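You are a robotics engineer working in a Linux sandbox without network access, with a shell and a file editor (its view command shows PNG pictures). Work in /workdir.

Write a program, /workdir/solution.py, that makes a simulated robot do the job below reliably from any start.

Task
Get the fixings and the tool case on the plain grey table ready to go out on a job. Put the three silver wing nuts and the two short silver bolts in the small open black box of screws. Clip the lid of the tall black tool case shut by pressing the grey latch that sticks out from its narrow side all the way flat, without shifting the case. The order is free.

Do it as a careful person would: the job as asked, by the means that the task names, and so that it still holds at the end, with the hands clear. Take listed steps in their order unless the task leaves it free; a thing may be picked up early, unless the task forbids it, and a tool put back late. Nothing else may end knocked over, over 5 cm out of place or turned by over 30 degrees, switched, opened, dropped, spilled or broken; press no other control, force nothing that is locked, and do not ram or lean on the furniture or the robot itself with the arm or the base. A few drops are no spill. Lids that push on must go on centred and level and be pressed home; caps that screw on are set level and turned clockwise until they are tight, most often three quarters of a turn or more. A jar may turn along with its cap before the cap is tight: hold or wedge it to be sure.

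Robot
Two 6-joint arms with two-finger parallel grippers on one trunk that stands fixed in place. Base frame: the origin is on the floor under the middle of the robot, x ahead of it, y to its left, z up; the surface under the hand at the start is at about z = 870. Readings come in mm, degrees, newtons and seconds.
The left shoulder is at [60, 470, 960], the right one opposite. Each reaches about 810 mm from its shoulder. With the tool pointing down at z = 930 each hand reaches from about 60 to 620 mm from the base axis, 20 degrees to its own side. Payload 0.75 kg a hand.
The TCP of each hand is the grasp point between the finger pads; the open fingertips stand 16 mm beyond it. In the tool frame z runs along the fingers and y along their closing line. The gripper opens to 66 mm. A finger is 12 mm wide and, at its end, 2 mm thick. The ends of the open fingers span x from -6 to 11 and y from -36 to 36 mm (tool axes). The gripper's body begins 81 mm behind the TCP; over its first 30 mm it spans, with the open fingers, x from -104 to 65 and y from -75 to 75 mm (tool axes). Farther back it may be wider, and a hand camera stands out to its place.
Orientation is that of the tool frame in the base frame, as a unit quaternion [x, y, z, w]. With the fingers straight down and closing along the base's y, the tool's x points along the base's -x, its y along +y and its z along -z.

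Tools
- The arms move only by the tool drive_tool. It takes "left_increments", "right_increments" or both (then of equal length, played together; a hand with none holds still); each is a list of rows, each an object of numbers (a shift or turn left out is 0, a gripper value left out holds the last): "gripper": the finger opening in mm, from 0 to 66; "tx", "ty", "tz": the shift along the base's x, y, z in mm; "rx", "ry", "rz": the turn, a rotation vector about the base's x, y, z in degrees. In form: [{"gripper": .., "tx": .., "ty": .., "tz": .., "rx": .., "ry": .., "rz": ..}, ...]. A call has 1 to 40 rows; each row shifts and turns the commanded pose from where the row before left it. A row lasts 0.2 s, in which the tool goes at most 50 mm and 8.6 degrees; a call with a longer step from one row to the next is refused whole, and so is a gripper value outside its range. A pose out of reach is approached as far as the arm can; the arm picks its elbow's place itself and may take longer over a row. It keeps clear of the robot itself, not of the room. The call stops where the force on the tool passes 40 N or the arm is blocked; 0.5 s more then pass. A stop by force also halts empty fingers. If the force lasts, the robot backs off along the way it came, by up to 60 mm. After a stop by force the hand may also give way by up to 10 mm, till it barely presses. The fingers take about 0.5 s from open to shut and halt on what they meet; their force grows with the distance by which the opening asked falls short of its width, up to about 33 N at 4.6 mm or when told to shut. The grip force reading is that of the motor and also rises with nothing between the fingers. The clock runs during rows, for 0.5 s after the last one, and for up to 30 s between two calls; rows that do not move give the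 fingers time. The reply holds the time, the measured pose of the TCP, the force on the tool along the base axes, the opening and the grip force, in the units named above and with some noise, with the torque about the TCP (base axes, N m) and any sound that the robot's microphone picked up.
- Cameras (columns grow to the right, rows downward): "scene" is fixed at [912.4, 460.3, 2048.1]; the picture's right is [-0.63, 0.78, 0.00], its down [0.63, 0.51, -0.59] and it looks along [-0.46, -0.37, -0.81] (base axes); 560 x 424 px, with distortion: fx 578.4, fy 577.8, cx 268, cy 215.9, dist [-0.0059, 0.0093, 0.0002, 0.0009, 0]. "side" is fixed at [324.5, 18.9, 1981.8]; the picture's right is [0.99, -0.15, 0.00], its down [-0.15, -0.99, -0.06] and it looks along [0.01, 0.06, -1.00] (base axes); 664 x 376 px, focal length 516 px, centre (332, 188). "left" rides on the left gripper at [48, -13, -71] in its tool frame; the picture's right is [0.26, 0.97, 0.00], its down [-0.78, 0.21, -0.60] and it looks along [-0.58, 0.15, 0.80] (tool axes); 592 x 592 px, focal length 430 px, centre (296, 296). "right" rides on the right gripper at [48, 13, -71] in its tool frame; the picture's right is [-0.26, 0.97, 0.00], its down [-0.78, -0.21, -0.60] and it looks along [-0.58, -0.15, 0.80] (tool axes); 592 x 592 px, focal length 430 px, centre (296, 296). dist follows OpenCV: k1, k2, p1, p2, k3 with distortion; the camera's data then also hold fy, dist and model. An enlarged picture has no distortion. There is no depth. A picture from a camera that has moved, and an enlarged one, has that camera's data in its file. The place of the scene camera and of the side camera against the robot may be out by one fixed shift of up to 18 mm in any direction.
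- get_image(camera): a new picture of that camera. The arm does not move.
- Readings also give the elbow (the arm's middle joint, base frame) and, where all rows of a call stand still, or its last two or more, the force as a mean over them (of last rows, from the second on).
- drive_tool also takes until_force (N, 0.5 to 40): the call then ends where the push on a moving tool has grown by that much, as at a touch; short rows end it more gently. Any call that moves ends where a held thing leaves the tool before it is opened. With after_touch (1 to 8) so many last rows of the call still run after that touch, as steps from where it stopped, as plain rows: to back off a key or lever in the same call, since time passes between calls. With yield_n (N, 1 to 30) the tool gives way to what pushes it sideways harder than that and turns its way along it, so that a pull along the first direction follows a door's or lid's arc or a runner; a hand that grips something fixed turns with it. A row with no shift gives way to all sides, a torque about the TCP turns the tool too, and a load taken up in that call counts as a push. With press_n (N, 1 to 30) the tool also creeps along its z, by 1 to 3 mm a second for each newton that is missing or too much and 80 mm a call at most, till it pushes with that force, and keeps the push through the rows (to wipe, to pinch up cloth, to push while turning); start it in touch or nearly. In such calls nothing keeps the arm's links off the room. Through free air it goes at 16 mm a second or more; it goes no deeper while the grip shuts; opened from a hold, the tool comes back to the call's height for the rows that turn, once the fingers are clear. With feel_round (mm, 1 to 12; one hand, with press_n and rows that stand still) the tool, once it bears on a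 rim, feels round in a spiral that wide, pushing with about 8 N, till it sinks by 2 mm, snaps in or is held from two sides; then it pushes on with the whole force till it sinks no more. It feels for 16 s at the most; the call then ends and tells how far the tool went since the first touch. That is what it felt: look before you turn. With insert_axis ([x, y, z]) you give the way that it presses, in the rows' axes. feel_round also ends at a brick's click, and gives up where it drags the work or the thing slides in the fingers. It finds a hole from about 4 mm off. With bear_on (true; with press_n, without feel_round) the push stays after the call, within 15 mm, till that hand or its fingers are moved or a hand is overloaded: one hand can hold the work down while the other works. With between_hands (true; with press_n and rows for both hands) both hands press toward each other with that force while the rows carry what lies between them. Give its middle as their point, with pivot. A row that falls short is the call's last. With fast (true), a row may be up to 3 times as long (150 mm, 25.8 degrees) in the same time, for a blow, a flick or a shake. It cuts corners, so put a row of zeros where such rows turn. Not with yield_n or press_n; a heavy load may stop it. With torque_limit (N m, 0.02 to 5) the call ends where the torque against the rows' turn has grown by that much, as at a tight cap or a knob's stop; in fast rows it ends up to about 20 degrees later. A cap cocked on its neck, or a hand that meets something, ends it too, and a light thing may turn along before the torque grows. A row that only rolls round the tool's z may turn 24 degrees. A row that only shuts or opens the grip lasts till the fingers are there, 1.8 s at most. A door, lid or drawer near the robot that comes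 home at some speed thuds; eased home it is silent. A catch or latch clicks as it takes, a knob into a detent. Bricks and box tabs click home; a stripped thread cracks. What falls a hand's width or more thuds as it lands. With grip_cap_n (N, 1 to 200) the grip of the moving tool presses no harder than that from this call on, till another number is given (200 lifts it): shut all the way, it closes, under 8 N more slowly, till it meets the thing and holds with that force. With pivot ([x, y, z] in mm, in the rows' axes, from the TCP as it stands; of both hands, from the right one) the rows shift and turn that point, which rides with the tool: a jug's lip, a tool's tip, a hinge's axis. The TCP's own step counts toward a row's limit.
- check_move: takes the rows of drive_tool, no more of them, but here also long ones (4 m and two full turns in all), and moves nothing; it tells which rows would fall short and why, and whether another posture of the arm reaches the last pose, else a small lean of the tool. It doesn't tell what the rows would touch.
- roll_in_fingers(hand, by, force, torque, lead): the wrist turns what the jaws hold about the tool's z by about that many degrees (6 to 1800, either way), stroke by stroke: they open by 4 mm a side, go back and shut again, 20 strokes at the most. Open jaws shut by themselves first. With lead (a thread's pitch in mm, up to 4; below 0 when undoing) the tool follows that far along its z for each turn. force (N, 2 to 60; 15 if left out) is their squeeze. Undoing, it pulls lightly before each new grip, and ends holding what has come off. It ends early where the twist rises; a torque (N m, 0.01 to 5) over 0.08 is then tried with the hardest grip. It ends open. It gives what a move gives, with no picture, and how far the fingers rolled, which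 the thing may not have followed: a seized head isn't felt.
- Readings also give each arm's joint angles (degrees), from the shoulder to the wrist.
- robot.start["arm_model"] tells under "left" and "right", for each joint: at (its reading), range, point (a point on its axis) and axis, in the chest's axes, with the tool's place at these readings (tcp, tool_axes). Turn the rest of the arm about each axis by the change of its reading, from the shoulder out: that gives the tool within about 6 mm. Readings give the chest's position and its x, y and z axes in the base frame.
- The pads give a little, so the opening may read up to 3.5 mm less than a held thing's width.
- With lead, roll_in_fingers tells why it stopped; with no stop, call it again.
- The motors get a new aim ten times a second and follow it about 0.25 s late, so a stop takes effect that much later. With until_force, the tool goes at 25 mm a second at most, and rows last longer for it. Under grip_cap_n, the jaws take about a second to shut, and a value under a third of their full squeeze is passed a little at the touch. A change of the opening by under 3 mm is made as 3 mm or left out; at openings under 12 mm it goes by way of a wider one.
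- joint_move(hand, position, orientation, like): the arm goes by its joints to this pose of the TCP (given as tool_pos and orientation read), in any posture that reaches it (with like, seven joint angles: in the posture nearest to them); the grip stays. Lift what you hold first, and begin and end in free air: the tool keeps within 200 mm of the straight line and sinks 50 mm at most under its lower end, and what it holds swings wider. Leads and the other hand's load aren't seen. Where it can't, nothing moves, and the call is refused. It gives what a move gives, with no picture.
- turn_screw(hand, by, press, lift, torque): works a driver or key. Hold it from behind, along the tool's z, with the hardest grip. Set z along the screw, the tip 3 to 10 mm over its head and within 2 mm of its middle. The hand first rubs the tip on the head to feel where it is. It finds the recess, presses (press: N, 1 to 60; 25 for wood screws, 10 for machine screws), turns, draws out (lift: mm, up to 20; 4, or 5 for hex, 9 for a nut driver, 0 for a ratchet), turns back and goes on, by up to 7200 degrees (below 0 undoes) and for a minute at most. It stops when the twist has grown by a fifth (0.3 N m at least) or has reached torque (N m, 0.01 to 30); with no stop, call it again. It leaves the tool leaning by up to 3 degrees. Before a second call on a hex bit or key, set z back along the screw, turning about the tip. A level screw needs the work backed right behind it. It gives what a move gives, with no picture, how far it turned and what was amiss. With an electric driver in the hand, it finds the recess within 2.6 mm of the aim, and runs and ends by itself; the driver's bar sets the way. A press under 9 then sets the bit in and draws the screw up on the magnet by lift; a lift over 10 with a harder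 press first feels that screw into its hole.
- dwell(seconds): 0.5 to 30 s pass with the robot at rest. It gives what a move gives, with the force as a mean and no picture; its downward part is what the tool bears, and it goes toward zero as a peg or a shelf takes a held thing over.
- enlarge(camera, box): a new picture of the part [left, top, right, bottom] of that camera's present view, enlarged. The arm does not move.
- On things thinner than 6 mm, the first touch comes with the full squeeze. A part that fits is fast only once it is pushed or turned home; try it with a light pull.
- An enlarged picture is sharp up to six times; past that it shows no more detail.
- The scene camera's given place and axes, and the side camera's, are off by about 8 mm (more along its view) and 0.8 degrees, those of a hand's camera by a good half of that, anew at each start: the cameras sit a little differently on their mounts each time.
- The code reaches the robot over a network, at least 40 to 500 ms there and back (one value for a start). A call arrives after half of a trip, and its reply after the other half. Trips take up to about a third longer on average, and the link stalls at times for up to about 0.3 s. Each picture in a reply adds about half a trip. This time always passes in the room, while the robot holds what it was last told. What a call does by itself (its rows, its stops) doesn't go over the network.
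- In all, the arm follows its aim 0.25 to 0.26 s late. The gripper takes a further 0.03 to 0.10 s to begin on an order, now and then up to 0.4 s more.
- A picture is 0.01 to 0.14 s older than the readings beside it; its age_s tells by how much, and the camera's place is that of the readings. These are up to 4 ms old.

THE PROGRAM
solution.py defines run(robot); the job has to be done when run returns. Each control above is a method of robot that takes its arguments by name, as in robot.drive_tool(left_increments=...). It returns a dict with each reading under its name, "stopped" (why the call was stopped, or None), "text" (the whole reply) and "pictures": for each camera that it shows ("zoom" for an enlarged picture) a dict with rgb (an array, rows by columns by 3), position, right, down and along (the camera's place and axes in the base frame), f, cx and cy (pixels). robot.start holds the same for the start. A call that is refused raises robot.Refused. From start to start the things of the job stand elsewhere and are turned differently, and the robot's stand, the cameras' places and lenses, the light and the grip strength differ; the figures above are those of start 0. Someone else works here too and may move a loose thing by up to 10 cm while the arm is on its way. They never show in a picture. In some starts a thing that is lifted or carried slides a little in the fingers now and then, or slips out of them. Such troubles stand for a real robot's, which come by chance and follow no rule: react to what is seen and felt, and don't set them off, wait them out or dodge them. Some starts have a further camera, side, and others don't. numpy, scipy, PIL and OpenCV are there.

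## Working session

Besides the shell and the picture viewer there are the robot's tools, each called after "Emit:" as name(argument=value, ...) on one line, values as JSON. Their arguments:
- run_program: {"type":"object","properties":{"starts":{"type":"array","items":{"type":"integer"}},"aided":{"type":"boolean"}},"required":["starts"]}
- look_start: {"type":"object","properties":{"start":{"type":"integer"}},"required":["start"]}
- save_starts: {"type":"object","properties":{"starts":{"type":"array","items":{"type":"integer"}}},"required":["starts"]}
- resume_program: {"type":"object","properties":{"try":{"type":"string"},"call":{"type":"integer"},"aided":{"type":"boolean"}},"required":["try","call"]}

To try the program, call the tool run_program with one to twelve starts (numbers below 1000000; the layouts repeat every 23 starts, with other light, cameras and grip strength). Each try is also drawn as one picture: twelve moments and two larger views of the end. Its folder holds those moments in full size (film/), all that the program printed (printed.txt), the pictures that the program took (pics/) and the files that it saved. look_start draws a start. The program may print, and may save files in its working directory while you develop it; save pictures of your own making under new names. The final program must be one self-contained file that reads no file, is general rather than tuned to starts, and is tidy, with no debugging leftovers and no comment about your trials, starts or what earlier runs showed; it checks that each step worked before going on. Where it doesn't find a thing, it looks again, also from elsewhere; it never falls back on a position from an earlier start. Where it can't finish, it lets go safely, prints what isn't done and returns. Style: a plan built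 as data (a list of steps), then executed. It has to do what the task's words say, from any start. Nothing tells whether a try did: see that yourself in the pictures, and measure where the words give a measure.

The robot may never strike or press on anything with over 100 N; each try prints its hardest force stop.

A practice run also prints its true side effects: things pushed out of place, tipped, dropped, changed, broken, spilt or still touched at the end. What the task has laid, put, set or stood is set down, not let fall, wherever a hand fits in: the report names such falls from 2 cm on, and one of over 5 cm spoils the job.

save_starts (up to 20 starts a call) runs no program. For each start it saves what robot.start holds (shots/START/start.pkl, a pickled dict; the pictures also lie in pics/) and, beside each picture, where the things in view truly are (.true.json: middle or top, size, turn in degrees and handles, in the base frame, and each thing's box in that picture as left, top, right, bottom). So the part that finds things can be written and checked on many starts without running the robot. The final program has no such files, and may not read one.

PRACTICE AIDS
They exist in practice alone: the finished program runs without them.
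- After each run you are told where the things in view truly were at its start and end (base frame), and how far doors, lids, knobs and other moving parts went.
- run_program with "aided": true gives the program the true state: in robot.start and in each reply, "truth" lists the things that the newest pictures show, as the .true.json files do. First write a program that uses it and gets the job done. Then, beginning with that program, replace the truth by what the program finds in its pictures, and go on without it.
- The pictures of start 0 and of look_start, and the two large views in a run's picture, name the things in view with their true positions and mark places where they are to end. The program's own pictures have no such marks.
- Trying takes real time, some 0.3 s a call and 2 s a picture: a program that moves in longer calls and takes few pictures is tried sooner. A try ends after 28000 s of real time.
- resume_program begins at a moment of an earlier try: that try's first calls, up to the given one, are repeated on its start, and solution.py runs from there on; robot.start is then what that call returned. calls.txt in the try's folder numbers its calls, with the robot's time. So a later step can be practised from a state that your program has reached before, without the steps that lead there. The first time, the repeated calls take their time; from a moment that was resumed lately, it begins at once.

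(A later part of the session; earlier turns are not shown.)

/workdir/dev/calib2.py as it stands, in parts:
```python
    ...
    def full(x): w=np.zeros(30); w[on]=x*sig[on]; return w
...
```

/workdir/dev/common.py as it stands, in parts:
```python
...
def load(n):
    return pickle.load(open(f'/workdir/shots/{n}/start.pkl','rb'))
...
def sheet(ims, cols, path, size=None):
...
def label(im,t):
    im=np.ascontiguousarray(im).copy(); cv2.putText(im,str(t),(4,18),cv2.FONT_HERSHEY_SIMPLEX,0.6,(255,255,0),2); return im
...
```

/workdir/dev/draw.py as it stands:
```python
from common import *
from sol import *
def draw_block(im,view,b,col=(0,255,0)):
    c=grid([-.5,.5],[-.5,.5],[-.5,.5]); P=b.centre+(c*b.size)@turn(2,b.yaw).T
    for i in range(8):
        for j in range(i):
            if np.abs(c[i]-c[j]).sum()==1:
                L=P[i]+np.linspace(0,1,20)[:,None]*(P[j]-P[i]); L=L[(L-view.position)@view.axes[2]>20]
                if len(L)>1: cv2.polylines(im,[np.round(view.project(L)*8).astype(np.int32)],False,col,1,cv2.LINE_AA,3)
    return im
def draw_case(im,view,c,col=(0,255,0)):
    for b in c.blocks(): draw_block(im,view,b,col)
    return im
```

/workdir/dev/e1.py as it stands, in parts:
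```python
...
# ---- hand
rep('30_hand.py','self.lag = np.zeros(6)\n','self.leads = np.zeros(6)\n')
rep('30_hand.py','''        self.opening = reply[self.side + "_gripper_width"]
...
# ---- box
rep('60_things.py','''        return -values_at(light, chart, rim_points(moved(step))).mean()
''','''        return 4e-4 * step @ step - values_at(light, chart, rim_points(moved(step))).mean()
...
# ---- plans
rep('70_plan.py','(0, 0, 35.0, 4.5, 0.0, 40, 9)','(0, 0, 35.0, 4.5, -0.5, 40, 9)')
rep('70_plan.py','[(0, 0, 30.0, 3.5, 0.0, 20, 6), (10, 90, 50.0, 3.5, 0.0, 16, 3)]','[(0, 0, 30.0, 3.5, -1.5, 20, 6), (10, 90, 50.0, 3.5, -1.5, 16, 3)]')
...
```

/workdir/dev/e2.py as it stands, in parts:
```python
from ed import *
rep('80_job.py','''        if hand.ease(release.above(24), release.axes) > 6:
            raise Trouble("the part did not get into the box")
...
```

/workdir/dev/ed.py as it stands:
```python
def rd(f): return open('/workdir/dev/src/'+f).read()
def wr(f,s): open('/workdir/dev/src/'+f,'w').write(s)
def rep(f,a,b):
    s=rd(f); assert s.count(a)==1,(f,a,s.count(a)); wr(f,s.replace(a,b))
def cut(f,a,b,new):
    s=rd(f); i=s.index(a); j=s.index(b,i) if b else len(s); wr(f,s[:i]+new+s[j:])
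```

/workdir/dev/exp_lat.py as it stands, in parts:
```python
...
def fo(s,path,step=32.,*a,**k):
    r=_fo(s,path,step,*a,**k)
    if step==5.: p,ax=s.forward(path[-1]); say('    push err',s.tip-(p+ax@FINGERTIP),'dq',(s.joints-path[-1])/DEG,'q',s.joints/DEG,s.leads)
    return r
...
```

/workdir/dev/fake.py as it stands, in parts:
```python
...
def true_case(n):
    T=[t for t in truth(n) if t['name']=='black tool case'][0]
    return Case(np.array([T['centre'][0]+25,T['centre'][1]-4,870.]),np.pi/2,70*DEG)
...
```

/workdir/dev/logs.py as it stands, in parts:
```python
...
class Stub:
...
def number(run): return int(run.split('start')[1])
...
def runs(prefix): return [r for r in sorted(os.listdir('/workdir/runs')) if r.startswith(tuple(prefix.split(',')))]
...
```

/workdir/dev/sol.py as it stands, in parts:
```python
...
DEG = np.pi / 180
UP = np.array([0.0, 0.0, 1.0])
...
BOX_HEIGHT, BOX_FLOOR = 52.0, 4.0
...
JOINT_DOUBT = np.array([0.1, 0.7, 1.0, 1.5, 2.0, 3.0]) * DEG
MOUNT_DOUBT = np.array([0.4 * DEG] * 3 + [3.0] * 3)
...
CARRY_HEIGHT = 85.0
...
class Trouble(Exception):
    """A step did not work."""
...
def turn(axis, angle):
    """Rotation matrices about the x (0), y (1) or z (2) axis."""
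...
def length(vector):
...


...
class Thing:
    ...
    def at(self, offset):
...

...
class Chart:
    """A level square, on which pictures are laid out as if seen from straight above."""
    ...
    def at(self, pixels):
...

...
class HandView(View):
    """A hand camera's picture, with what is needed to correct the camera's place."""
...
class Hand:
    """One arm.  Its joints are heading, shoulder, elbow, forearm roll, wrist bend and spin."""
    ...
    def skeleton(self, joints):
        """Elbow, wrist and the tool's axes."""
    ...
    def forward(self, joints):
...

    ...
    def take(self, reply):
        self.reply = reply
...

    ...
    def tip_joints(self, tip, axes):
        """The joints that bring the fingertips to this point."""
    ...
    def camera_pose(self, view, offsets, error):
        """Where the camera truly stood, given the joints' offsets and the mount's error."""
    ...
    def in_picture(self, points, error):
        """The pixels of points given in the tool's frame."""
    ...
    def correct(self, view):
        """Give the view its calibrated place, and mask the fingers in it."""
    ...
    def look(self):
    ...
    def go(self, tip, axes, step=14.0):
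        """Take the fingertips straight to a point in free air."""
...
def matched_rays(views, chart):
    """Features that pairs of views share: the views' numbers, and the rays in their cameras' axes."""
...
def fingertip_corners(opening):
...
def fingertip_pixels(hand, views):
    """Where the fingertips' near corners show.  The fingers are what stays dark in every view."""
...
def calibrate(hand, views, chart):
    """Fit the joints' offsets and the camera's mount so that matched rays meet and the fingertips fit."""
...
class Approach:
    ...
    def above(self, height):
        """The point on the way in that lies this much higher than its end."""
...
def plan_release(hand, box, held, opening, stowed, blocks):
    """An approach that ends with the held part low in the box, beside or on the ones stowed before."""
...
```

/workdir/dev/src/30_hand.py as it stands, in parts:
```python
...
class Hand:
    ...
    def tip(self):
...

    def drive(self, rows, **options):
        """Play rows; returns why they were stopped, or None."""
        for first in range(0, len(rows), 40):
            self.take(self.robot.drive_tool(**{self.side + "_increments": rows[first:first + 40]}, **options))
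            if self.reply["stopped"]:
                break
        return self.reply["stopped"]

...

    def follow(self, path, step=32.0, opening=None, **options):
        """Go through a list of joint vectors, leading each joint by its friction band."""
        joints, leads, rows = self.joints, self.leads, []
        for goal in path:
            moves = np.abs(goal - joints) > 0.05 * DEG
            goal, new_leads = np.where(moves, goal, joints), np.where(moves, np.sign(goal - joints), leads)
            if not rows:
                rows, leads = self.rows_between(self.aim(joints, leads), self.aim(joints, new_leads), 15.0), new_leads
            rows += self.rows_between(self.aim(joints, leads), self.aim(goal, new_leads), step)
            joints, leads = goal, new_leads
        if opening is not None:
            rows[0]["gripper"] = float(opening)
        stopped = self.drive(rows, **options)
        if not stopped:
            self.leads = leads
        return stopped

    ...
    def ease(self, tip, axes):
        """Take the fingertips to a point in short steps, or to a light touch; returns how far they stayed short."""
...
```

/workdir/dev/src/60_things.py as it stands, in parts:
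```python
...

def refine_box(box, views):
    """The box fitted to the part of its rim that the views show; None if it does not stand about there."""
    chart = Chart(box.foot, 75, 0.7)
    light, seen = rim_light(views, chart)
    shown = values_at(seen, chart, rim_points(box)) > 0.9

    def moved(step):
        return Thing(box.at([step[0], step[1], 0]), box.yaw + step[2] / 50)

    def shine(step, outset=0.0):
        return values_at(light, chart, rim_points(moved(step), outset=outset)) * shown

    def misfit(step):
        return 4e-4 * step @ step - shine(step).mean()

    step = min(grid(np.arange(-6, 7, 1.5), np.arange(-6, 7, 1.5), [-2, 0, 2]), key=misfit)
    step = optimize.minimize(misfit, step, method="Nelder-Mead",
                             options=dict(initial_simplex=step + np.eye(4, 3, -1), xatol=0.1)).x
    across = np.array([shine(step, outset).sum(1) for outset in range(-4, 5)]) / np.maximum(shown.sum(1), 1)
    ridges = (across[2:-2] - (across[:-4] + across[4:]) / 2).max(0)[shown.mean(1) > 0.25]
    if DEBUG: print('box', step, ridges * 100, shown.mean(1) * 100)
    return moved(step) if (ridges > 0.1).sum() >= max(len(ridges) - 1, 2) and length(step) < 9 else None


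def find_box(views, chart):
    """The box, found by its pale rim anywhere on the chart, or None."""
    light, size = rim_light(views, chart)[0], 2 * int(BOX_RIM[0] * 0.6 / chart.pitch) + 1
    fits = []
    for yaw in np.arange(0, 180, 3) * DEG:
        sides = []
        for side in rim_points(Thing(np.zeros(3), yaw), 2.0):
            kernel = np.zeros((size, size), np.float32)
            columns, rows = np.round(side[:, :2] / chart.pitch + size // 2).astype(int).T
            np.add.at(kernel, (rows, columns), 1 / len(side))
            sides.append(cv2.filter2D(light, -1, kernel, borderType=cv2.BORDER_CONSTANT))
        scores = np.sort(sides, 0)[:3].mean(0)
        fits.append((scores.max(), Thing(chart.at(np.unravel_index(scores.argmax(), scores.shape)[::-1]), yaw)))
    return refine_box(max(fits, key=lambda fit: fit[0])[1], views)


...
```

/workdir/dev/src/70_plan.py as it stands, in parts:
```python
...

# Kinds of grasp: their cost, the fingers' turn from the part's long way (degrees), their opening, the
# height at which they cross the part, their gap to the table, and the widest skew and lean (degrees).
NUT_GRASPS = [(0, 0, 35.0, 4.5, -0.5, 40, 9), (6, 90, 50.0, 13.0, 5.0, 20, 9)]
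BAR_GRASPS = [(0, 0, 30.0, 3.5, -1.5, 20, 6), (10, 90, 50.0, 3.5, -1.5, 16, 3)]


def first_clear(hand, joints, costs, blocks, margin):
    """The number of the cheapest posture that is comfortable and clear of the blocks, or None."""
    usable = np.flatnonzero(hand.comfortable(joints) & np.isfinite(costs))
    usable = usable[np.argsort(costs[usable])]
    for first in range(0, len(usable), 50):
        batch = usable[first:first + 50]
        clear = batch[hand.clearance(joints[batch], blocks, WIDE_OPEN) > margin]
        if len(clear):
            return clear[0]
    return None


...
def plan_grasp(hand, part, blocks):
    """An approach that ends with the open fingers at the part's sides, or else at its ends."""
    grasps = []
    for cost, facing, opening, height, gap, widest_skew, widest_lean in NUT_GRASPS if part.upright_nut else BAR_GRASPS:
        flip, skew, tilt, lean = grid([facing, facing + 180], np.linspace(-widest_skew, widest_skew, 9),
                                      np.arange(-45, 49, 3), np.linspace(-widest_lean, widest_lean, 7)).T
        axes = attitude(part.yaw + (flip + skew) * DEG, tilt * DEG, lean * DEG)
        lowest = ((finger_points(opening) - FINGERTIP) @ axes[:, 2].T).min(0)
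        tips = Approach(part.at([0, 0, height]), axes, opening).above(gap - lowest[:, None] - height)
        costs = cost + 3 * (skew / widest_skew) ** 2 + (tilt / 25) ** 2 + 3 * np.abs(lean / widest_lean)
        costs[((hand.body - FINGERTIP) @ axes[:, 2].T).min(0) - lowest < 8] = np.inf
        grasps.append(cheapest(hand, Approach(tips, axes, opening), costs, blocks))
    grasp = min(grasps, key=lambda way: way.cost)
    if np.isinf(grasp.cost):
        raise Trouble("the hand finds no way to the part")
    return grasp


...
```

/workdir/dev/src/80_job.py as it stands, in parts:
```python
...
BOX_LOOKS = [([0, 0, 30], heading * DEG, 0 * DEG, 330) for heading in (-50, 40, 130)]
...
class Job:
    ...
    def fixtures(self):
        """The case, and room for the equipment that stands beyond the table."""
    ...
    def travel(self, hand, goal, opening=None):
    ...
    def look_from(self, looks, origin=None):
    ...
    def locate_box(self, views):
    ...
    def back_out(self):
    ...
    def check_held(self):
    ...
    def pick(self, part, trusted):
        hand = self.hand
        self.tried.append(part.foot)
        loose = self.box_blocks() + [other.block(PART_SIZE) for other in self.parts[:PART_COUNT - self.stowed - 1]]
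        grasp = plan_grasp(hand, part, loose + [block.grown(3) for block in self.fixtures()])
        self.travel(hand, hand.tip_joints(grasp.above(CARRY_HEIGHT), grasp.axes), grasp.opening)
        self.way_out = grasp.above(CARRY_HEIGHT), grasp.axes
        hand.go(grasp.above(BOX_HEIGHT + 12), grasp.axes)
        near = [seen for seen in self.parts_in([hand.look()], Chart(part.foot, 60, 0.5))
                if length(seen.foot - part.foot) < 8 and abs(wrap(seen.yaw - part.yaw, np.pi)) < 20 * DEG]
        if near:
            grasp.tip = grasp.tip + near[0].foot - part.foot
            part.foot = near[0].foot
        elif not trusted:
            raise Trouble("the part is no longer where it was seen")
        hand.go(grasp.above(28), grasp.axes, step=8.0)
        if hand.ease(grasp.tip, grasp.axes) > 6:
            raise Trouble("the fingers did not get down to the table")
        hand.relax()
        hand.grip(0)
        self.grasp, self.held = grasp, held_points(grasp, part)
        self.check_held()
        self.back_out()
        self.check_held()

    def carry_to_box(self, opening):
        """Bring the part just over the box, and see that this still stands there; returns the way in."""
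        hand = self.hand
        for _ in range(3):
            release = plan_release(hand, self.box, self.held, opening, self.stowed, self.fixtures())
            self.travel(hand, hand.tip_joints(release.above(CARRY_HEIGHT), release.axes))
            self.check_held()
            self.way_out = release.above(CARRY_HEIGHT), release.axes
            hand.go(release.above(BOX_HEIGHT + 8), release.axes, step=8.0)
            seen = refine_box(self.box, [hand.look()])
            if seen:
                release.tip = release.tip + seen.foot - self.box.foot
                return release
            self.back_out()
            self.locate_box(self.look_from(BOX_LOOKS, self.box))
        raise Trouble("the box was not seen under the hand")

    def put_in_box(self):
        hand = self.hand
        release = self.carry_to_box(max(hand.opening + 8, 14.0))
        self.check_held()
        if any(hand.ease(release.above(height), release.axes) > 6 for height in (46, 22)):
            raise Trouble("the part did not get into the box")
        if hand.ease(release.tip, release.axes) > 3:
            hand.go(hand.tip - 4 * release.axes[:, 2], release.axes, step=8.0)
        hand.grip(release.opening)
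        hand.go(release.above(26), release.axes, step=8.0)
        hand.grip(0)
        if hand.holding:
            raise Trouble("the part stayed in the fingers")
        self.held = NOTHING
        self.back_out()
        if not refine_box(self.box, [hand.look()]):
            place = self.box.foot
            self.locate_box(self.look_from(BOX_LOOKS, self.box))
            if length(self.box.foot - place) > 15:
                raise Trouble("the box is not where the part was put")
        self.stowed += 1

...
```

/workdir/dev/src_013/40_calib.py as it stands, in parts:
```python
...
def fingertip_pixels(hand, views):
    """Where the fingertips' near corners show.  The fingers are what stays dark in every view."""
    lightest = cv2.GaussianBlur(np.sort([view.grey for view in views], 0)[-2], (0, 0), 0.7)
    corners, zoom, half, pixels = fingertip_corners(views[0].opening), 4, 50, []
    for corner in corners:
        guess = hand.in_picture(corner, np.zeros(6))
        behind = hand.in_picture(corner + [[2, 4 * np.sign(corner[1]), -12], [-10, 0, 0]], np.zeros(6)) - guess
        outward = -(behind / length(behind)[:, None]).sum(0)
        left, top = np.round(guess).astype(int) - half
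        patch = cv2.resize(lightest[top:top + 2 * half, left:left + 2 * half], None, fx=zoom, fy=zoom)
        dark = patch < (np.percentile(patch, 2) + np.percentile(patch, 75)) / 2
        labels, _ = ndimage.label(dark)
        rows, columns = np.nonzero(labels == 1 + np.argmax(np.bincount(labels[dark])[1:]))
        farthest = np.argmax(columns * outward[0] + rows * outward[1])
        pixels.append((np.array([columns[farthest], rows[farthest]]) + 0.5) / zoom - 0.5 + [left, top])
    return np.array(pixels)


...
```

```bash
cd /workdir/dev; python3 - <<'E'
from ed import *
rep('60_things.py','def refine_box(box, views):','def refine_box(box, views, least=0.1):')
rep('60_things.py','(ridges > 0.1).sum()','(ridges > least).sum()')
rep('60_things.py','return refine_box(max(fits, key=lambda fit: fit[0])[1], views)','return refine_box(max(fits, key=lambda fit: fit[0])[1], views, 0.04)')
cut('80_job.py','    def carry_to_box(','    def put_in_box(','''    def box_has_moved(self):
        """Find the box anew; returns whether it stands elsewhere than it was thought to."""
        place = self.box.foot
        self.locate_box(self.look_from(BOX_LOOKS, self.box))
        return length(self.box.foot - place) > 8

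    def carry_to_box(self, opening):
        """Bring the part just over the box, and see that this still stands there; returns the way in."""
        hand, sure = self.hand, False
        for _ in range(4):
            release = plan_release(hand, self.box, self.held, opening, self.stowed, self.fixtures())
            self.travel(hand, hand.tip_joints(release.above(CARRY_HEIGHT), release.axes))
            self.check_held()
            self.way_out = release.above(CARRY_HEIGHT), release.axes
            hand.go(release.above(BOX_HEIGHT + 8), release.axes, step=8.0)
            seen = refine_box(self.box, [hand.look()])
            if seen or sure:
                release.tip = release.tip + (seen or self.box).foot - self.box.foot
                return release
            self.back_out()
            sure = not self.box_has_moved()
        raise Trouble("the box was not seen under the hand")

''')
cut('80_job.py','        if not refine_box(self.box, [hand.look()]):','        self.stowed += 1','''        if not refine_box(self.box, [hand.look()]) and self.box_has_moved():
            raise Trouble("the box is not where the part was put")
''')
E
python3 build.py; cat > caldata.py <<'E'
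from logs import *
import sys
D={}
for run in runs('011,012,013,019,020'):
    L=pickle.load(open(f'/workdir/runs/{run}/log.pkl','rb')); out=[L[0]]; k=0
    for name,kw,r in L[1:]:
        if name=='note': continue
        if 'left' in r.get('pictures',{}): k+=1
        out.append((name,kw,r))
        if k==14: break
    pickle.dump(out,open(f'/tmp/cal_{run}.pkl','wb'))
E
python3 caldata.py; cat > t_cal2.py <<'E'
from logs import *
from fake import true_case
import sys,glob,time
def views(run):
    L=pickle.load(open(f'/tmp/cal_{run}.pkl','rb')); h=Hand(Stub(L[0][2]),'left'); V=[]
    for name,k,r in L[1:]:
        if 't' in r: h.take(r)
        if 'left' in r.get('pictures',{}):
            p=r['pictures']['left']; p['rgb']=cv2.imdecode(p['rgb'],1); V.append(h.correct(HandView(p,h.read_joints,h.opening)))
    return h,V
if __name__=='__main__':
  sol.DEBUG=True
  for run in runs(sys.argv[1]):
    h,V=views(run); c=true_case(number(run)); print(run,end=' ')
    try: calibrate(h,V[:10],Chart(c.at([330,-120,0]),420,0.8))
    except Trouble as e: print(e); continue
    print('   off',h.offsets/DEG,h.mount_error[:3]/DEG,h.mount_error[3:])
E
time timeout 500 python3 t_cal2.py 012_start15,013_start11,013_start10,013_start13,013_start4,013_start2,019_start2,020_start2
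```

```text
012_start15 1206 503 0.54 [0.4 0.2 0.  0.2] [ 44 105 128 141 237 233  54  27  20  17] sd [0.1 0.4 0.2 0.1 0.1 0.2 0.1 0.1 0.2 0.2 0.2 0.3]
   off [ 0.  -0.2 -0.9 -0.8 -1.5  0.6] [ 1.2 -0.5 -0.2] [-0.7  2.8 -0.7]
013_start10 1207 838 0.26 [0.  0.1 0.  0.2] [ 86 307 153 252 317 220 132 120  71  18] sd [0.1 0.3 0.1 0.  0.1 0.2 0.1 0.  0.2 0.2 0.2 0.2]
   off [-0.  -0.5 -0.4 -0.1  0.5 -4. ] [ 0.1 -0.  -0.1] [ 5.2 -1.9  2.5]
013_start11 1046 481 0.43 [0.1 0.1 0.1 0.1] [ 27  62 111 157 226 235  69  43  27   5] sd [0.1 0.5 0.2 0.1 0.2 0.2 0.1 0.1 0.2 0.2 0.3 0.3]
   off [-0.  -0.1 -1.9 -0.4 -0.7  3.9] [ 0.  -0.4 -0. ] [  0.6  -6.  -10.4]
013_start13 1104 697 0.27 [0.  0.2 0.1 0. ] [ 79 175 163 181 232 267 115 119  44  19] sd [0.1 0.4 0.1 0.  0.1 0.2 0.1 0.  0.2 0.1 0.2 0.2]
   off [ 0.  -0.1 -0.1 -0.8  0.3 -1.5] [0.2 0.2 0.1] [ 0.  -0.7  2.8]
013_start2 1501 993 0.35 [0.1 0.4 0.5 0.2] [124 205 199 307 264 164 235 232 230  26] sd [0.1 0.3 0.1 0.  0.1 0.2 0.  0.  0.2 0.1 0.2 0.2]
   off [ 0.  -0.2  0.   1.5 -0.3 -1.2] [-0.2 -0.5  0.1] [ 6.2 -2.3 -4.9]
013_start4 1685 1143 0.34 [0.3 0.1 0.1 0.3] [105 218 464 374 278 169 230 223 145  80] sd [0.1 0.3 0.1 0.  0.1 0.2 0.  0.  0.2 0.1 0.2 0.2]
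   off [-0.  -0.2 -0.  -0.1  0.6  1.1] [ 0.  -0.8 -0.3] [ 2.3  2.4 -3.2]
019_start2 1456 953 0.42 [0.2 0.4 0.3 0.3] [101 199 210 306 234 194 189 228 216  29] sd [0.1 0.3 0.1 0.  0.1 0.2 0.  0.  0.2 0.2 0.2 0.2]
   off [ 0.  -0.4  0.1  1.5 -0.4 -1.2] [-0.3 -0.5  0.1] [ 6.3 -2.4 -5. ]
020_start2 1527 979 0.42 [0.2 0.4 0.3 0.3] [133 208 218 325 256 175 158 245 216  24] sd [0.1 0.3 0.1 0.  0.1 0.2 0.  0.  0.2 0.2 0.2 0.2]
   off [-0.  -0.6  0.2  1.5 -0.4 -1.2] [-0.3 -0.5  0.1] [ 6.2 -2.4 -5. ]
real	1m21.064s
user	1m25.548s
sys	0m3.871s
```

```bash
cd /workdir/dev; cat > t_tips.py <<'E'
from t_cal2 import *
import common
ims=[]
for run in runs(sys.argv[1]):
    h,V=views(run); P=sol.fingertip_pixels(h,V[:10]); G=h.in_picture(sol.fingertip_corners(V[0].opening),np.zeros(6))
    L=np.sort([v.grey for v in V[:10]],0)[-2]
    print(run,V[0].opening,P.ravel(),(P-G).ravel(),'sep ratio %.3f'%(length(P[0]-P[1])/length(G[0]-G[1])),V[0].focal,V[0].rgb.shape)
    for p,g in zip(P,G):
        l,t=np.round(g).astype(int)-50; im=cv2.resize(L[t:t+100,l:l+100],None,fx=4,fy=4); im=np.dstack([np.clip(im*1.3,0,255)]*3).astype(np.uint8)
        cv2.circle(im,tuple(int(x) for x in (p-[l,t]+.5)*4),4,(255,0,0),1); ims.append(common.label(im,run))
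common.sheet(ims,4,'/workdir/view/a.png',(400,400))
E
python3 t_tips.py 012_start15,013_start11,013_start10,013_start4
```

```text
012_start15 66.1 [155.6 162.1 445.1 237.6] [ -3.4 -10.6  -1.9  -5.6] sep ratio 1.009 [429.8 429.8] (592, 592, 3)
013_start10 66.1 [157.1 200.9 442.6 268.9] [ 4.5 29.5  0.3 26.6] sep ratio 0.984 [429.8 429.8] (592, 592, 3)
013_start11 66.0 [190.9 159.1 451.9 225.1] [ 39.  -10.4  10.1 -15.4] sep ratio 0.902 [429.8 429.8] (592, 592, 3)
013_start4 66.0 [142.9 163.9 422.6 234.6] [ -7.3  -5.  -16.4  -5.1] sep ratio 0.970 [429.8 429.8] (592, 592, 3)
```

View /workdir/view/a.png

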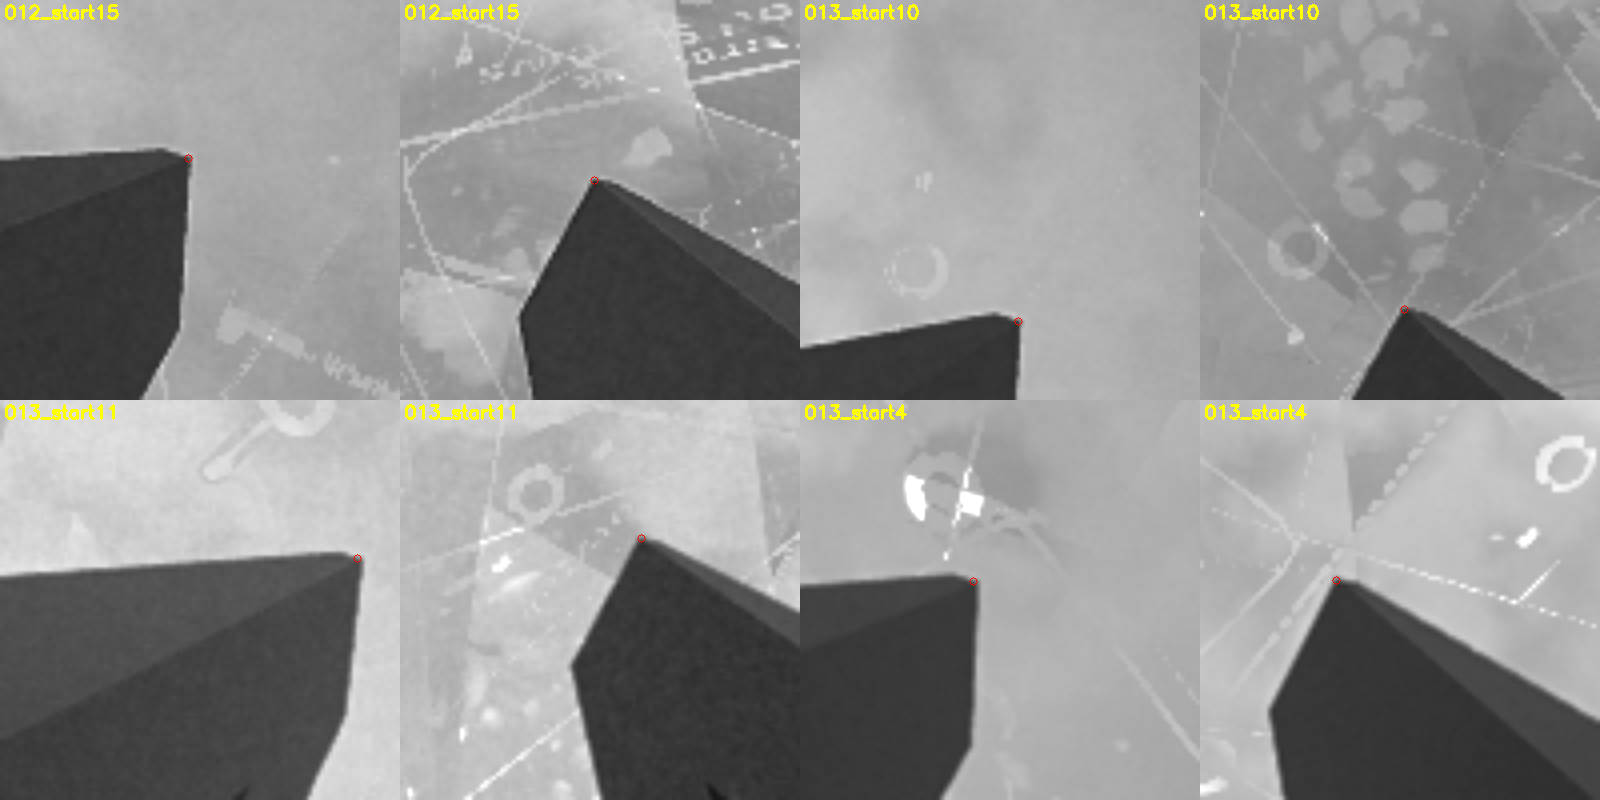

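```bash
cd /workdir/dev; cat > mdata.py <<'E'
from t_cal2 import *
for run in runs(sys.argv[1]):
    h,V=views(run); c=true_case(number(run)); V=V[:10]
    M=sol.matched_rays(V,Chart(c.at([330,-120,0]),420,0.8)); P=sol.fingertip_pixels(h,V)
    L=pickle.load(open(f'/tmp/cal_{run}.pkl','rb')); prev=[]; J=[]; last=None
    for name,k,r in L:
        if 't' in r: h.take(r); J.append(h.read_joints)
        if name=='get_image' and 'left' in r.get('pictures',{}): prev.append(J[-1]-J[-2])
    for v in V: v.rgb=v.grey=v.free=None
    h.robot=None; h.reply=None
    pickle.dump((h,V,M,P,np.array(prev[:10])),open(f'/tmp/m_{run}.pkl','wb'))
E
(timeout 550 python3 mdata.py 011,012 &  timeout 550 python3 mdata.py 013; wait); ls /tmp/m_* | wc -l
```

```text
24
```

```bash
cd /workdir/dev; cat > t_fit.py <<'E'
from logs import *
import sys,glob
def torque(h,q):
    el,wr,ax=h.skeleton(q); tip=wr+h.links[2]*ax[:,2]*0.5
    pts=[((h.shoulder+el)/2,0.8),((el+wr)/2,0.7),(wr,0.4),(tip,0.9)]
    up=turn(2,q[0])@turn(1,q[1]); fo=up@turn(1,q[2]); r3=fo@turn(2,q[3]); r4=r3@turn(1,q[4])
    A=[(UP,h.shoulder,0),(up[:,1],h.shoulder,0),(up[:,1],el,1),(fo[:,2],wr,2),(r3[:,1],wr,2),(r4[:,2],wr,3)]
    return np.array([sum(np.cross(p-o,[0,0,-9.81*m])@a for p,m in pts[k:])/1000 for a,o,k in A])
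def fit(run,extra=(),start=12,n=16,doubt_mount=3.):
    h,V,(first,second,fr,sr),P,D=pickle.load(open(f'/tmp/m_{run}.pkl','rb'))
    corners=sol.fingertip_corners(V[0].opening); T=np.array([torque(h,v.joints) for v in V]); S=np.sign(D); T=T/np.maximum(np.abs(T).max(0),1e-6)
    Q=np.array([v.joints for v in V]); Q=Q-Q.mean(0)
    doubt=np.r_[JOINT_DOUBT,MOUNT_DOUBT[:3],[doubt_mount]*3]; terms=[]
    for e in extra:
        if e=='grav': terms+= [np.outer(T[:,j],np.eye(6)[j]) for j in (1,2,3,4)]
        if e=='back': terms+= [np.outer(S[:,j],np.eye(6)[j]) for j in range(6)]
        if e=='gain': terms+= [np.outer(Q[:,j],np.eye(6)[j]) for j in range(6)]
    doubt=np.r_[doubt,[0.5*DEG]*len(terms),0.01*('f' in extra),3.*('c' in extra),3.*('c' in extra)]; terms=np.array(terms).reshape(-1,len(V),6); N=len(doubt)
    def misses(values):
        x=values*doubt; off=x[:6]+np.tensordot(x[12:-3],terms,1); err=x[6:12]
        places,axes=map(np.array,zip(*[h.camera_pose(v,o,err) for v,o in zip(V,off)]))
        k=np.array([1+x[-3],1+x[-3],1]); c=np.r_[x[-2:]/430,0]
        a,b=np.einsum("ni,nij->nj",fr*k+c,axes[first]),np.einsum("ni,nij->nj",sr*k+c,axes[second])
        base=places[second]-places[first]
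        lines=np.c_[np.einsum("nij,nj->ni",axes[second,:2],np.cross(base,a)),np.einsum("nij,nj->ni",axes[first,:2],np.cross(base,b))]
        rays=430*(np.cross(base,a)*b).sum(1)/(length(lines)+1e-9)
        return np.r_[rays,(h.in_picture(corners,err)-((P-296)*k[0]+296+x[-2:])).ravel(),values]
    values,count=np.zeros(N),len(first)
    for spread in np.geomspace(start,0.6,n):
        now=misses(values); slopes=np.array([(misses(values+1e-3*u)-now)/1e-3 for u in np.eye(N)]).T
        w=np.r_[0.7/(1+(now[:count]/spread)**2)/max(spread,1),np.full(4,1.5),np.ones(N)]
        values=values-np.linalg.lstsq(slopes*w[:,None],now*w,rcond=None)[0]
    now=np.abs(misses(values))[:count]; x=values*doubt
    return count,(now<1).sum(),(now<0.4).sum(),x[:6]/DEG,x[9:12],x[12:-3]/DEG,x[-3:]*[100,1,1],np.bincount(np.r_[first[now<1],second[now<1]])
if __name__=='__main__':
  np.set_printoptions(precision=2,suppress=True,linewidth=220)
  for run in runs(sys.argv[1]):
    print(run)
    for name,kw in dict(base={},wide=dict(start=40,n=40),grav=dict(extra=['grav'],n=30),back=dict(extra=['back'],n=30),gain=dict(extra=['gain'],n=30),f=dict(extra=['f','c'],n=30),all=dict(extra=['grav','back'],n=30)).items():
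        print('  %-5s'%name,*fit(run,**kw)[:7])
E
time python3 t_fit.py 012_start15,013_start11,013_start2
```

```text
012_start15
  base  1206 503 318 [ 0.   -0.15 -0.93 -0.79 -1.49  0.56] [-0.69  2.78 -0.66] [] [0. 0. 0.]
  wide  1206 501 325 [-0.   -0.18 -0.91 -0.78 -1.53  0.54] [-0.7   2.81 -0.67] [] [0. 0. 0.]
  grav  1206 620 398 [-0.   -0.08 -0.91 -0.73 -1.46  0.99] [-1.12  2.63 -0.72] [ 0.21 -0.39  0.04  0.48] [0. 0. 0.]
  back  1206 696 434 [ 0.   -0.23 -0.55 -1.14 -1.01  0.58] [-0.79  2.51 -0.62] [ 0.02 -0.01 -0.06 -0.09 -0.09 -0.04] [0. 0. 0.]
  gain  1206 667 450 [-0.   -0.37 -1.15 -0.69 -0.04  1.  ] [-1.38  2.39 -0.85] [ 0.23  0.2  -0.76 -0.41 -0.68  0.31] [0. 0. 0.]
  f     1206 574 333 [ 0.   -0.02 -0.89 -0.58 -1.54  0.37] [-1.03  2.76  0.43] [] [ 1.18 -3.76 -0.22]
  all   1206 707 451 [ 0.   -0.06 -0.27 -0.79 -0.92  0.66] [-0.8   2.37 -0.49] [ 0.2  -0.21  0.1   0.35  0.02  0.02 -0.08 -0.05  0.01 -0.12] [0. 0. 0.]
013_start11
  base  1046 481 295 [ 0.   -0.06 -1.89 -0.44 -0.7   3.93] [  0.58  -5.98 -10.39] [] [0. 0. 0.]
  wide  1046 476 298 [ 0.   -0.14 -1.91 -0.4  -0.7   3.95] [  0.58  -5.99 -10.37] [] [0. 0. 0.]
  grav  1046 498 331 [ 0.    0.08 -1.5  -0.78 -1.    4.05] [  0.44  -5.78 -10.42] [ 0.49 -0.19 -0.07  0.21] [0. 0. 0.]
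  back  1046 548 380 [-0.    0.09 -0.7  -0.79 -1.11  3.84] [  0.55  -6.08 -10.25] [ 0.01 -0.01 -0.04 -0.07 -0.09 -0.1 ] [0. 0. 0.]
  gain  1046 505 335 [ 0.    0.06 -1.28 -0.88 -0.89  4.12] [  0.51  -5.94 -10.38] [ 0.08  0.41 -0.38  0.07 -0.34  0.06] [0. 0. 0.]
  f     1046 484 315 [-0.    0.08 -2.01 -0.68 -0.87  3.77] [ 0.18 -5.69 -9.94] [] [ 0.47 -1.74  0.22]
  all   1046 551 376 [-0.    0.11 -0.48 -0.78 -1.09  3.82] [  0.53  -6.16 -10.21] [ 0.22 -0.08  0.09  0.02  0.01 -0.02 -0.05 -0.06 -0.09 -0.13] [0. 0. 0.]
013_start2
  base  1501 993 629 [-0.   -0.21  0.04  1.49 -0.34 -1.25] [ 6.22 -2.28 -4.89] [] [0. 0. 0.]
  wide  1501 991 627 [-0.   -0.22  0.05  1.49 -0.34 -1.25] [ 6.23 -2.28 -4.9 ] [] [0. 0. 0.]
  grav  1501 1010 673 [ 0.    0.32  0.11  1.47 -0.29 -1.22] [ 6.1  -2.3  -4.81] [-0.4  -0.35  0.01  0.05] [0. 0. 0.]
  back  1501 998 659 [ 0.    0.05 -0.17  1.47 -0.35 -1.25] [ 6.26 -2.2  -4.82] [ 0.03 -0.03  0.02  0.03  0.02  0.05] [0. 0. 0.]
  gain  1501 1012 681 [-0.   -0.18 -0.25  1.47 -0.01 -1.19] [ 6.05 -2.33 -4.95] [ 0.3  -0.1   0.05 -0.01  0.01  0.09] [0. 0. 0.]
  f     1501 1003 703 [ 0.   -0.01 -0.    1.44 -0.37 -1.28] [ 6.39 -2.2  -4.96] [] [-0.18 -1.51  1.63]
  all   1501 1009 706 [ 0.    0.03  0.06  1.52 -0.35 -1.17] [ 6.2  -2.42 -4.73] [-0.27 -0.16 -0.09  0.11 -0.03 -0.04 -0.02 -0.04  0.03 -0.02] [0. 0. 0.]
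real	0m18.082s
user	0m33.439s
sys	0m0.229s
```

```bash
cd /workdir/dev; cat > t_fit2.py <<'E'
from t_fit import *
np.set_printoptions(precision=2,suppress=True,linewidth=220)
for run in runs(sys.argv[1]):
    a=fit(run); b=fit(run,extra=['back'],n=20); c=fit(run,extra=['back','grav'],n=20)
    print(run[2:].replace('start',''),a[0],a[2],b[2],c[2],'sh/el/bend',a[3][[1,2,4]],b[3][[1,2,4]],c[3][[1,2,4]],'play',c[5][:6],'grav',c[5][6:])
E
time python3 t_fit2.py 011,012,013
```

```text
1_16 966 341 370 374 sh/el/bend [-0.15  0.12 -0.52] [-0.2   0.13 -0.49] [ 0.03  0.09 -0.45] play [-0.01  0.03 -0.01  0.01 -0.03  0.01] grav [-0.13 -0.02  0.09 -0.02]
1_19 1180 416 458 499 sh/el/bend [-0.55 -0.1   1.69] [-0.35 -0.34  1.76] [ 0.04 -0.38  1.78] play [-0.   -0.01 -0.03  0.03 -0.04 -0.04] grav [-0.27 -0.06  0.12  0.07]
1_22 1310 650 654 677 sh/el/bend [-0.02  0.4   0.53] [0.03 0.32 0.53] [0.18 0.48 0.54] play [-0.01 -0.01 -0.   -0.01 -0.    0.01] grav [-0.23 -0.2  -0.02  0.02]
1_3 877 302 331 346 sh/el/bend [ 0.13 -0.02 -0.03] [-0.06 -0.04  0.19] [0.03 0.06 0.15] play [ 0.02 -0.03 -0.01  0.01  0.02 -0.05] grav [0.02 0.03 0.19 0.25]
2_12 1360 630 651 682 sh/el/bend [-0.04  0.39 -0.53] [ 0.    0.36 -0.47] [ 0.14  0.12 -0.51] play [-0.01 -0.02 -0.   -0.02  0.04 -0.01] grav [0.   0.14 0.05 0.19]
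2_15 1206 318 429 451 sh/el/bend [-0.15 -0.93 -1.49] [-0.23 -0.55 -1.01] [-0.07 -0.27 -0.92] play [ 0.02  0.02 -0.08 -0.05  0.01 -0.12] grav [ 0.2  -0.21  0.1   0.35]
2_16 997 363 388 376 sh/el/bend [-0.16  0.13 -0.47] [-0.17  0.12 -0.43] [ 0.07  0.02 -0.36] play [ 0.01  0.04 -0.01  0.05 -0.06  0.03] grav [-0.08 -0.01  0.15 -0.02]
2_18 1209 504 508 511 sh/el/bend [ 0.   -0.48  2.8 ] [-0.05 -0.43  2.7 ] [ 0.02 -0.26  2.77] play [-0.01 -0.02 -0.03  0.01 -0.07 -0.06] grav [-0.17 -0.17  0.1   0.02]
2_20 1135 485 509 548 sh/el/bend [ 0.08 -0.1  -0.89] [ 0.19 -0.18 -0.95] [ 0.23 -0.13 -0.84] play [-0.03 -0.05 -0.03 -0.03  0.02 -0.06] grav [-0.11 -0.05  0.1   0.18]
2_21 990 378 414 424 sh/el/bend [ 0.28 -0.33 -1.16] [ 0.25 -0.43 -0.9 ] [ 0.   -0.3  -0.94] play [ 0.01 -0.02  0.   -0.02  0.04 -0.08] grav [ 0.14 -0.04  0.03  0.1 ]
2_22 1283 658 662 677 sh/el/bend [-0.01  0.33  0.55] [0.06 0.23 0.55] [0.25 0.33 0.58] play [-0.02 -0.   -0.01  0.01 -0.01  0.01] grav [-0.21 -0.14  0.04  0.02]
2_7 1565 575 742 756 sh/el/bend [-0.31 -0.14 -0.2 ] [-0.61  0.15 -0.25] [-0.22  0.02 -0.22] play [-0.01 -0.03 -0.05 -0.03 -0.01 -0.02] grav [-0.34  0.    0.04  0.05]
3_1 1025 337 337 360 sh/el/bend [-0.08  0.3   0.91] [-0.11  0.16  1.01] [0.06 0.17 0.99] play [-0.01 -0.01 -0.01 -0.02 -0.02 -0.03] grav [-0.05 -0.01  0.07  0.09]
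3_10 1207 613 629 633 sh/el/bend [-0.55 -0.42  0.5 ] [-0.64 -0.35  0.49] [-0.38 -0.28  0.51] play [ 0.    0.01  0.    0.   -0.04 -0.02] grav [-0.18 -0.07  0.11 -0.02]
3_11 1046 295 381 371 sh/el/bend [-0.06 -1.89 -0.7 ] [ 0.11 -0.7  -1.11] [ 0.12 -0.48 -1.09] play [ 0.01 -0.02 -0.06 -0.05 -0.09 -0.14] grav [ 0.25 -0.06  0.09  0.03]
3_13 1104 503 523 528 sh/el/bend [-0.14 -0.07  0.26] [-0.08 -0.05  0.28] [ 0.01 -0.11  0.3 ] play [-0.01  0.01 -0.01 -0.04 -0.03  0.  ] grav [-0.09  0.04  0.04 -0.05]
3_14 1191 450 469 473 sh/el/bend [ 0.31 -0.64  1.04] [ 0.22 -0.6   1.08] [ 0.21 -0.4   1.08] play [-0.    0.01  0.01 -0.04 -0.01 -0.  ] grav [ 0.1  -0.16  0.05  0.04]
3_17 1862 1042 1137 1145 sh/el/bend [ 0.14 -0.39  0.09] [ 0.16 -0.35  0.13] [ 0.08 -0.22  0.16] play [ 0.02 -0.   -0.   -0.02  0.   -0.02] grav [ 0.13 -0.07  0.08  0.05]
3_2 1501 629 655 707 sh/el/bend [-0.21  0.04 -0.34] [ 0.06 -0.18 -0.35] [ 0.04  0.06 -0.35] play [-0.03 -0.04 -0.02 -0.04  0.03 -0.02] grav [-0.27 -0.17 -0.09  0.11]
3_4 1685 741 778 791 sh/el/bend [-0.23 -0.05  0.57] [-0.25 -0.01  0.56] [ 0.16 -0.02  0.55] play [ 0.01  0.02 -0.   -0.01 -0.02  0.01] grav [-0.36 -0.12  0.02 -0.01]
3_5 1503 744 771 774 sh/el/bend [-0.01 -0.13  1.39] [ 0.14 -0.1   1.36] [ 0.14 -0.07  1.4 ] play [-0.02 -0.02 -0.02  0.01  0.01 -0.  ] grav [-0.11 -0.09  0.04  0.07]
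3_6 926 327 349 354 sh/el/bend [0.22 0.1  1.01] [0.16 0.16 0.91] [0.26 0.19 0.97] play [-0.04 -0.02 -0.   -0.04 -0.   -0.04] grav [0.03 0.01 0.12 0.13]
3_8 956 339 381 398 sh/el/bend [-0.25  0.22  0.76] [0.1  0.03 0.67] [0.08 0.31 0.64] play [-0.03 -0.01  0.01  0.03 -0.02 -0.02] grav [-0.03 -0.04  0.2   0.02]
3_9 902 332 375 385 sh/el/bend [-0.31  0.14  1.  ] [-0.27 -0.08  1.05] [-0.06 -0.03  1.04] play [ 0.01  0.    0.01 -0.   -0.   -0.01] grav [-0.03  0.07  0.11  0.1 ]
real	0m39.416s
user	1m16.461s
sys	0m0.221s
```

```bash
cd /workdir/dev; python3 - <<'E'
from logs import *
np.set_printoptions(precision=2,suppress=True,linewidth=220)
for run in runs('012,013'):
    L=pickle.load(open(f'/tmp/cal_{run}.pkl','rb')); h=Hand(Stub(L[0][2]),'left'); out=[]; t=0
    for name,k,r in L[1:]:
        if 't' in r: h.take(r); t=r['t']
        if 'left' in r.get('pictures',{}):
            p=r['pictures']['left']; pos,ax=h.forward(h.read_joints)
            A=np.array([p['right'],p['down'],p['along']]); d=np.array(p['position'])-(pos+ax@h.mount[0]); rot=Rotation.from_matrix((h.mount[1]@ax.T).T@A).magnitude()/DEG
            out.append((length(d),rot,p.get('age_s',-1)))
    o=np.array(out)[:10]; T=[float(l.split()[1]) for l in open(f'/workdir/runs/{run}/calls.txt')][:24]; N=[l.split()[3] for l in open(f'/workdir/runs/{run}/calls.txt')][:24]
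    print(run,'dpos',o[:,0].mean().round(2),o[:,0].max().round(2),'drot',o[:,1].mean().round(2),o[:,1].max().round(2),'age',o[:,2].mean().round(2),'gap',np.median([T[i]-T[i-1] for i in range(2,len(T)) if N[i]=='get_image']).round(2))
print(p.keys(), r.keys(), r['text'][:300])
E
```

```text
012_start12 dpos 1.29 2.07 drot 0.27 0.4 age 0.03 gap 0.4
012_start15 dpos 1.41 2.14 drot 0.16 0.3 age 0.11 gap 0.0
012_start16 dpos 1.34 2.15 drot 0.24 0.37 age 0.1 gap 0.3
012_start18 dpos 1.37 2.0 drot 0.16 0.24 age 0.03 gap 0.05
012_start20 dpos 1.38 2.47 drot 0.23 0.37 age 0.03 gap 0.4
012_start21 dpos 1.09 2.25 drot 0.25 0.48 age 0.04 gap 0.3
012_start22 dpos 1.02 1.48 drot 0.24 0.34 age 0.04 gap 0.3
012_start7 dpos 0.96 1.78 drot 0.19 0.34 age 0.04 gap 0.1
013_start1 dpos 0.88 1.4 drot 0.16 0.28 age 0.03 gap 0.1
013_start10 dpos 0.82 1.59 drot 0.2 0.32 age 0.04 gap 0.1
013_start11 dpos 1.43 2.25 drot 0.22 0.34 age 0.11 gap 0.1
013_start13 dpos 1.09 1.41 drot 0.2 0.35 age 0.03 gap 0.15
013_start14 dpos 1.02 1.79 drot 0.27 0.5 age 0.09 gap 0.2
013_start17 dpos 1.02 1.92 drot 0.25 0.4 age 0.03 gap 0.15
013_start2 dpos 1.39 2.07 drot 0.25 0.32 age 0.04 gap 0.1
013_start4 dpos 1.34 2.36 drot 0.22 0.53 age 0.03 gap 0.2
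013_start5 dpos 0.89 1.53 drot 0.23 0.31 age 0.04 gap 0.4
013_start6 dpos 1.03 1.45 drot 0.25 0.34 age 0.11 gap 0.4
013_start8 dpos 1.44 2.06 drot 0.27 0.71 age 0.04 gap 0.3
013_start9 dpos 1.12 1.84 drot 0.25 0.37 age 0.03 gap 0.3
dict_keys(['position', 'right', 'down', 'along', 'f', 'cx', 'cy', 'age_s', 'rgb']) dict_keys(['stopped', 'text', 'taken', 'pictures']) taken
```

```bash
cd /workdir/dev; python3 - <<'E'
from ed import *
rep('40_calib.py','4, 50, []','4, 70, []')
rep('30_hand.py','stopped = self.drive(rows, **options)\n        if not stopped:','stopped = self.drive(rows + [{}, {}])\n        if not stopped:')
rep('30_hand.py','def follow(self, path, step=32.0, opening=None, **options):\n        """Go through a list of joint vectors, leading each joint by its friction band."""','def follow(self, path, step=32.0, opening=None):\n        """Go through a list of joint vectors, leading each joint by its friction band, and come to rest."""')
rep('30_hand.py','def drive(self, rows, **options):','def drive(self, rows):')
rep('30_hand.py','rows[first:first + 40]}, **options))','rows[first:first + 40]}))')
cut('70_plan.py','# Kinds of grasp','def first_clear','''# Kinds of grasp: their cost, the fingers' turn from the part's long way (degrees), their opening,
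# the height at which they cross the part, and the widest skew and lean (degrees).
NUT_GRASPS = [(0, 0, 35.0, 4.5, 40, 9), (6, 90, 50.0, 13.0, 20, 9)]
BAR_GRASPS = [(0, 0, 30.0, 3.5, 20, 6), (10, 90, 50.0, 3.5, 16, 3)]


''')
rep('70_plan.py','height, gap, widest_skew','height, widest_skew')
rep('70_plan.py','.above(gap - lowest[:, None] - height)','.above(-lowest[:, None] - height)')
rep('70_plan.py','"""An approach that ends with the open fingers at the part\'s sides, or else at its ends."""','"""An approach that ends with the open fingers on the table at the part\'s sides, or else at its ends."""')
rep('80_job.py','''        if hand.ease(grasp.tip, grasp.axes) > 6:
            raise Trouble("the fingers did not get down to the table")
''','''        for depth in (1, 4, 7):
            hand.ease(grasp.above(-depth), grasp.axes)
            if hand.pressure > 0:
                break
        if hand.tip[2] - grasp.tip[2] > 7:
            raise Trouble("the fingers did not get down to the table")
        grasp.tip = hand.tip
''')
E
cat t_plan.py; python3 build.py
```

```text
from fake import *
import time,sys
np.set_printoptions(precision=0,suppress=True,linewidth=200)
def ang(a): return 'h%4.0f t%3.0f l%3.0f'%(bearing(a[:,1])/DEG-90,wrap(np.arctan2(-a[2,0],-(a[2,2]**2+a[2,1]**2)**.5)*-1+np.pi)/DEG,np.arctan2(a[2,1],-a[2,2])/DEG)
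for n in [int(a) for a in sys.argv[1:]] or range(23):
    f=Fake(n); j=Job(f); j.hand=h=Hand(f,'left'); j.case=true_case(n); j.box=true_box(n); j.margin=25; P=true_parts(n); t0=time.time()
    for p in P:
        if not p.upright_nut: p.yaw=(10 if p.foot[1]-j.case.foot[1]<400 else -8)*DEG
    tips,a=plan_sweep(h,j.case,0.,0.5); j.case.opening=0.; out=[]; sol.DEBUG=len(sys.argv)>1
    box=j.box
    walls = [Block(box.at(np.r_[side * (BOX_RIM / 2 + 20), BOX_HEIGHT / 2]), np.r_[np.where(side, 40, BOX_RIM + 80), BOX_HEIGHT + 8], box.yaw) for side in np.array([[1, 0], [-1, 0], [0, 1], [0, -1]])]
    rel=[]
    for k,p in enumerate(P):
        bl=j.fixtures()+j.box_blocks()+[o.block(PART_SIZE) for o in P if o is not p]
        try:
            g=plan_grasp(h,p,[b.grown(3) for b in bl[:5]]+bl[5:]); q=h.tip_joints(g.tip,g.axes); c=h.clearance(q,bl,g.opening); j.held=NOTHING; j.travel(h,h.tip_joints(g.above(85),g.axes),g.opening)
            j.held=held_points(g,p); op=50. if g.opening>45 else 22. if p.upright_nut else 17.; f.drive_tool(left_increments=[{'gripper':op-10}]); h.take(f.r)
            r=plan_release(h,j.box,j.held,op,k,j.fixtures()); j.travel(h,h.tip_joints(r.above(85),r.axes))
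            sk=wrap(bearing(g.axes[:,1])-np.pi/2-p.yaw,np.pi)/DEG
            if c<12 or abs(sk)>22 or h.reach(q)>570 or abs(g.axes[2,1])>0.1: out.append('[%d %s sk%.0f c%.0f r%.0f]'%(k,ang(g.axes),sk,c,h.reach(q)))
            cr=min(h.clearance(h.tip_joints(r.above(z),r.axes),walls,op,j.held) for z in (0,10,20,32,45)); gap=(r.tip+(j.held-FINGERTIP)@r.axes.T)[:,2].min()-874
            rel.append('%.0f/%.0f/%.0f'%(cr,gap,(r.above(40)-box.foot)@level(box.yaw)))
        except Trouble as e: out.append('[%d FAIL %s]'%(k,e))
        if sol.DEBUG: print()
    print(n,'%.0fs'%(time.time()-t0),*out,'| rel',*rel)
```

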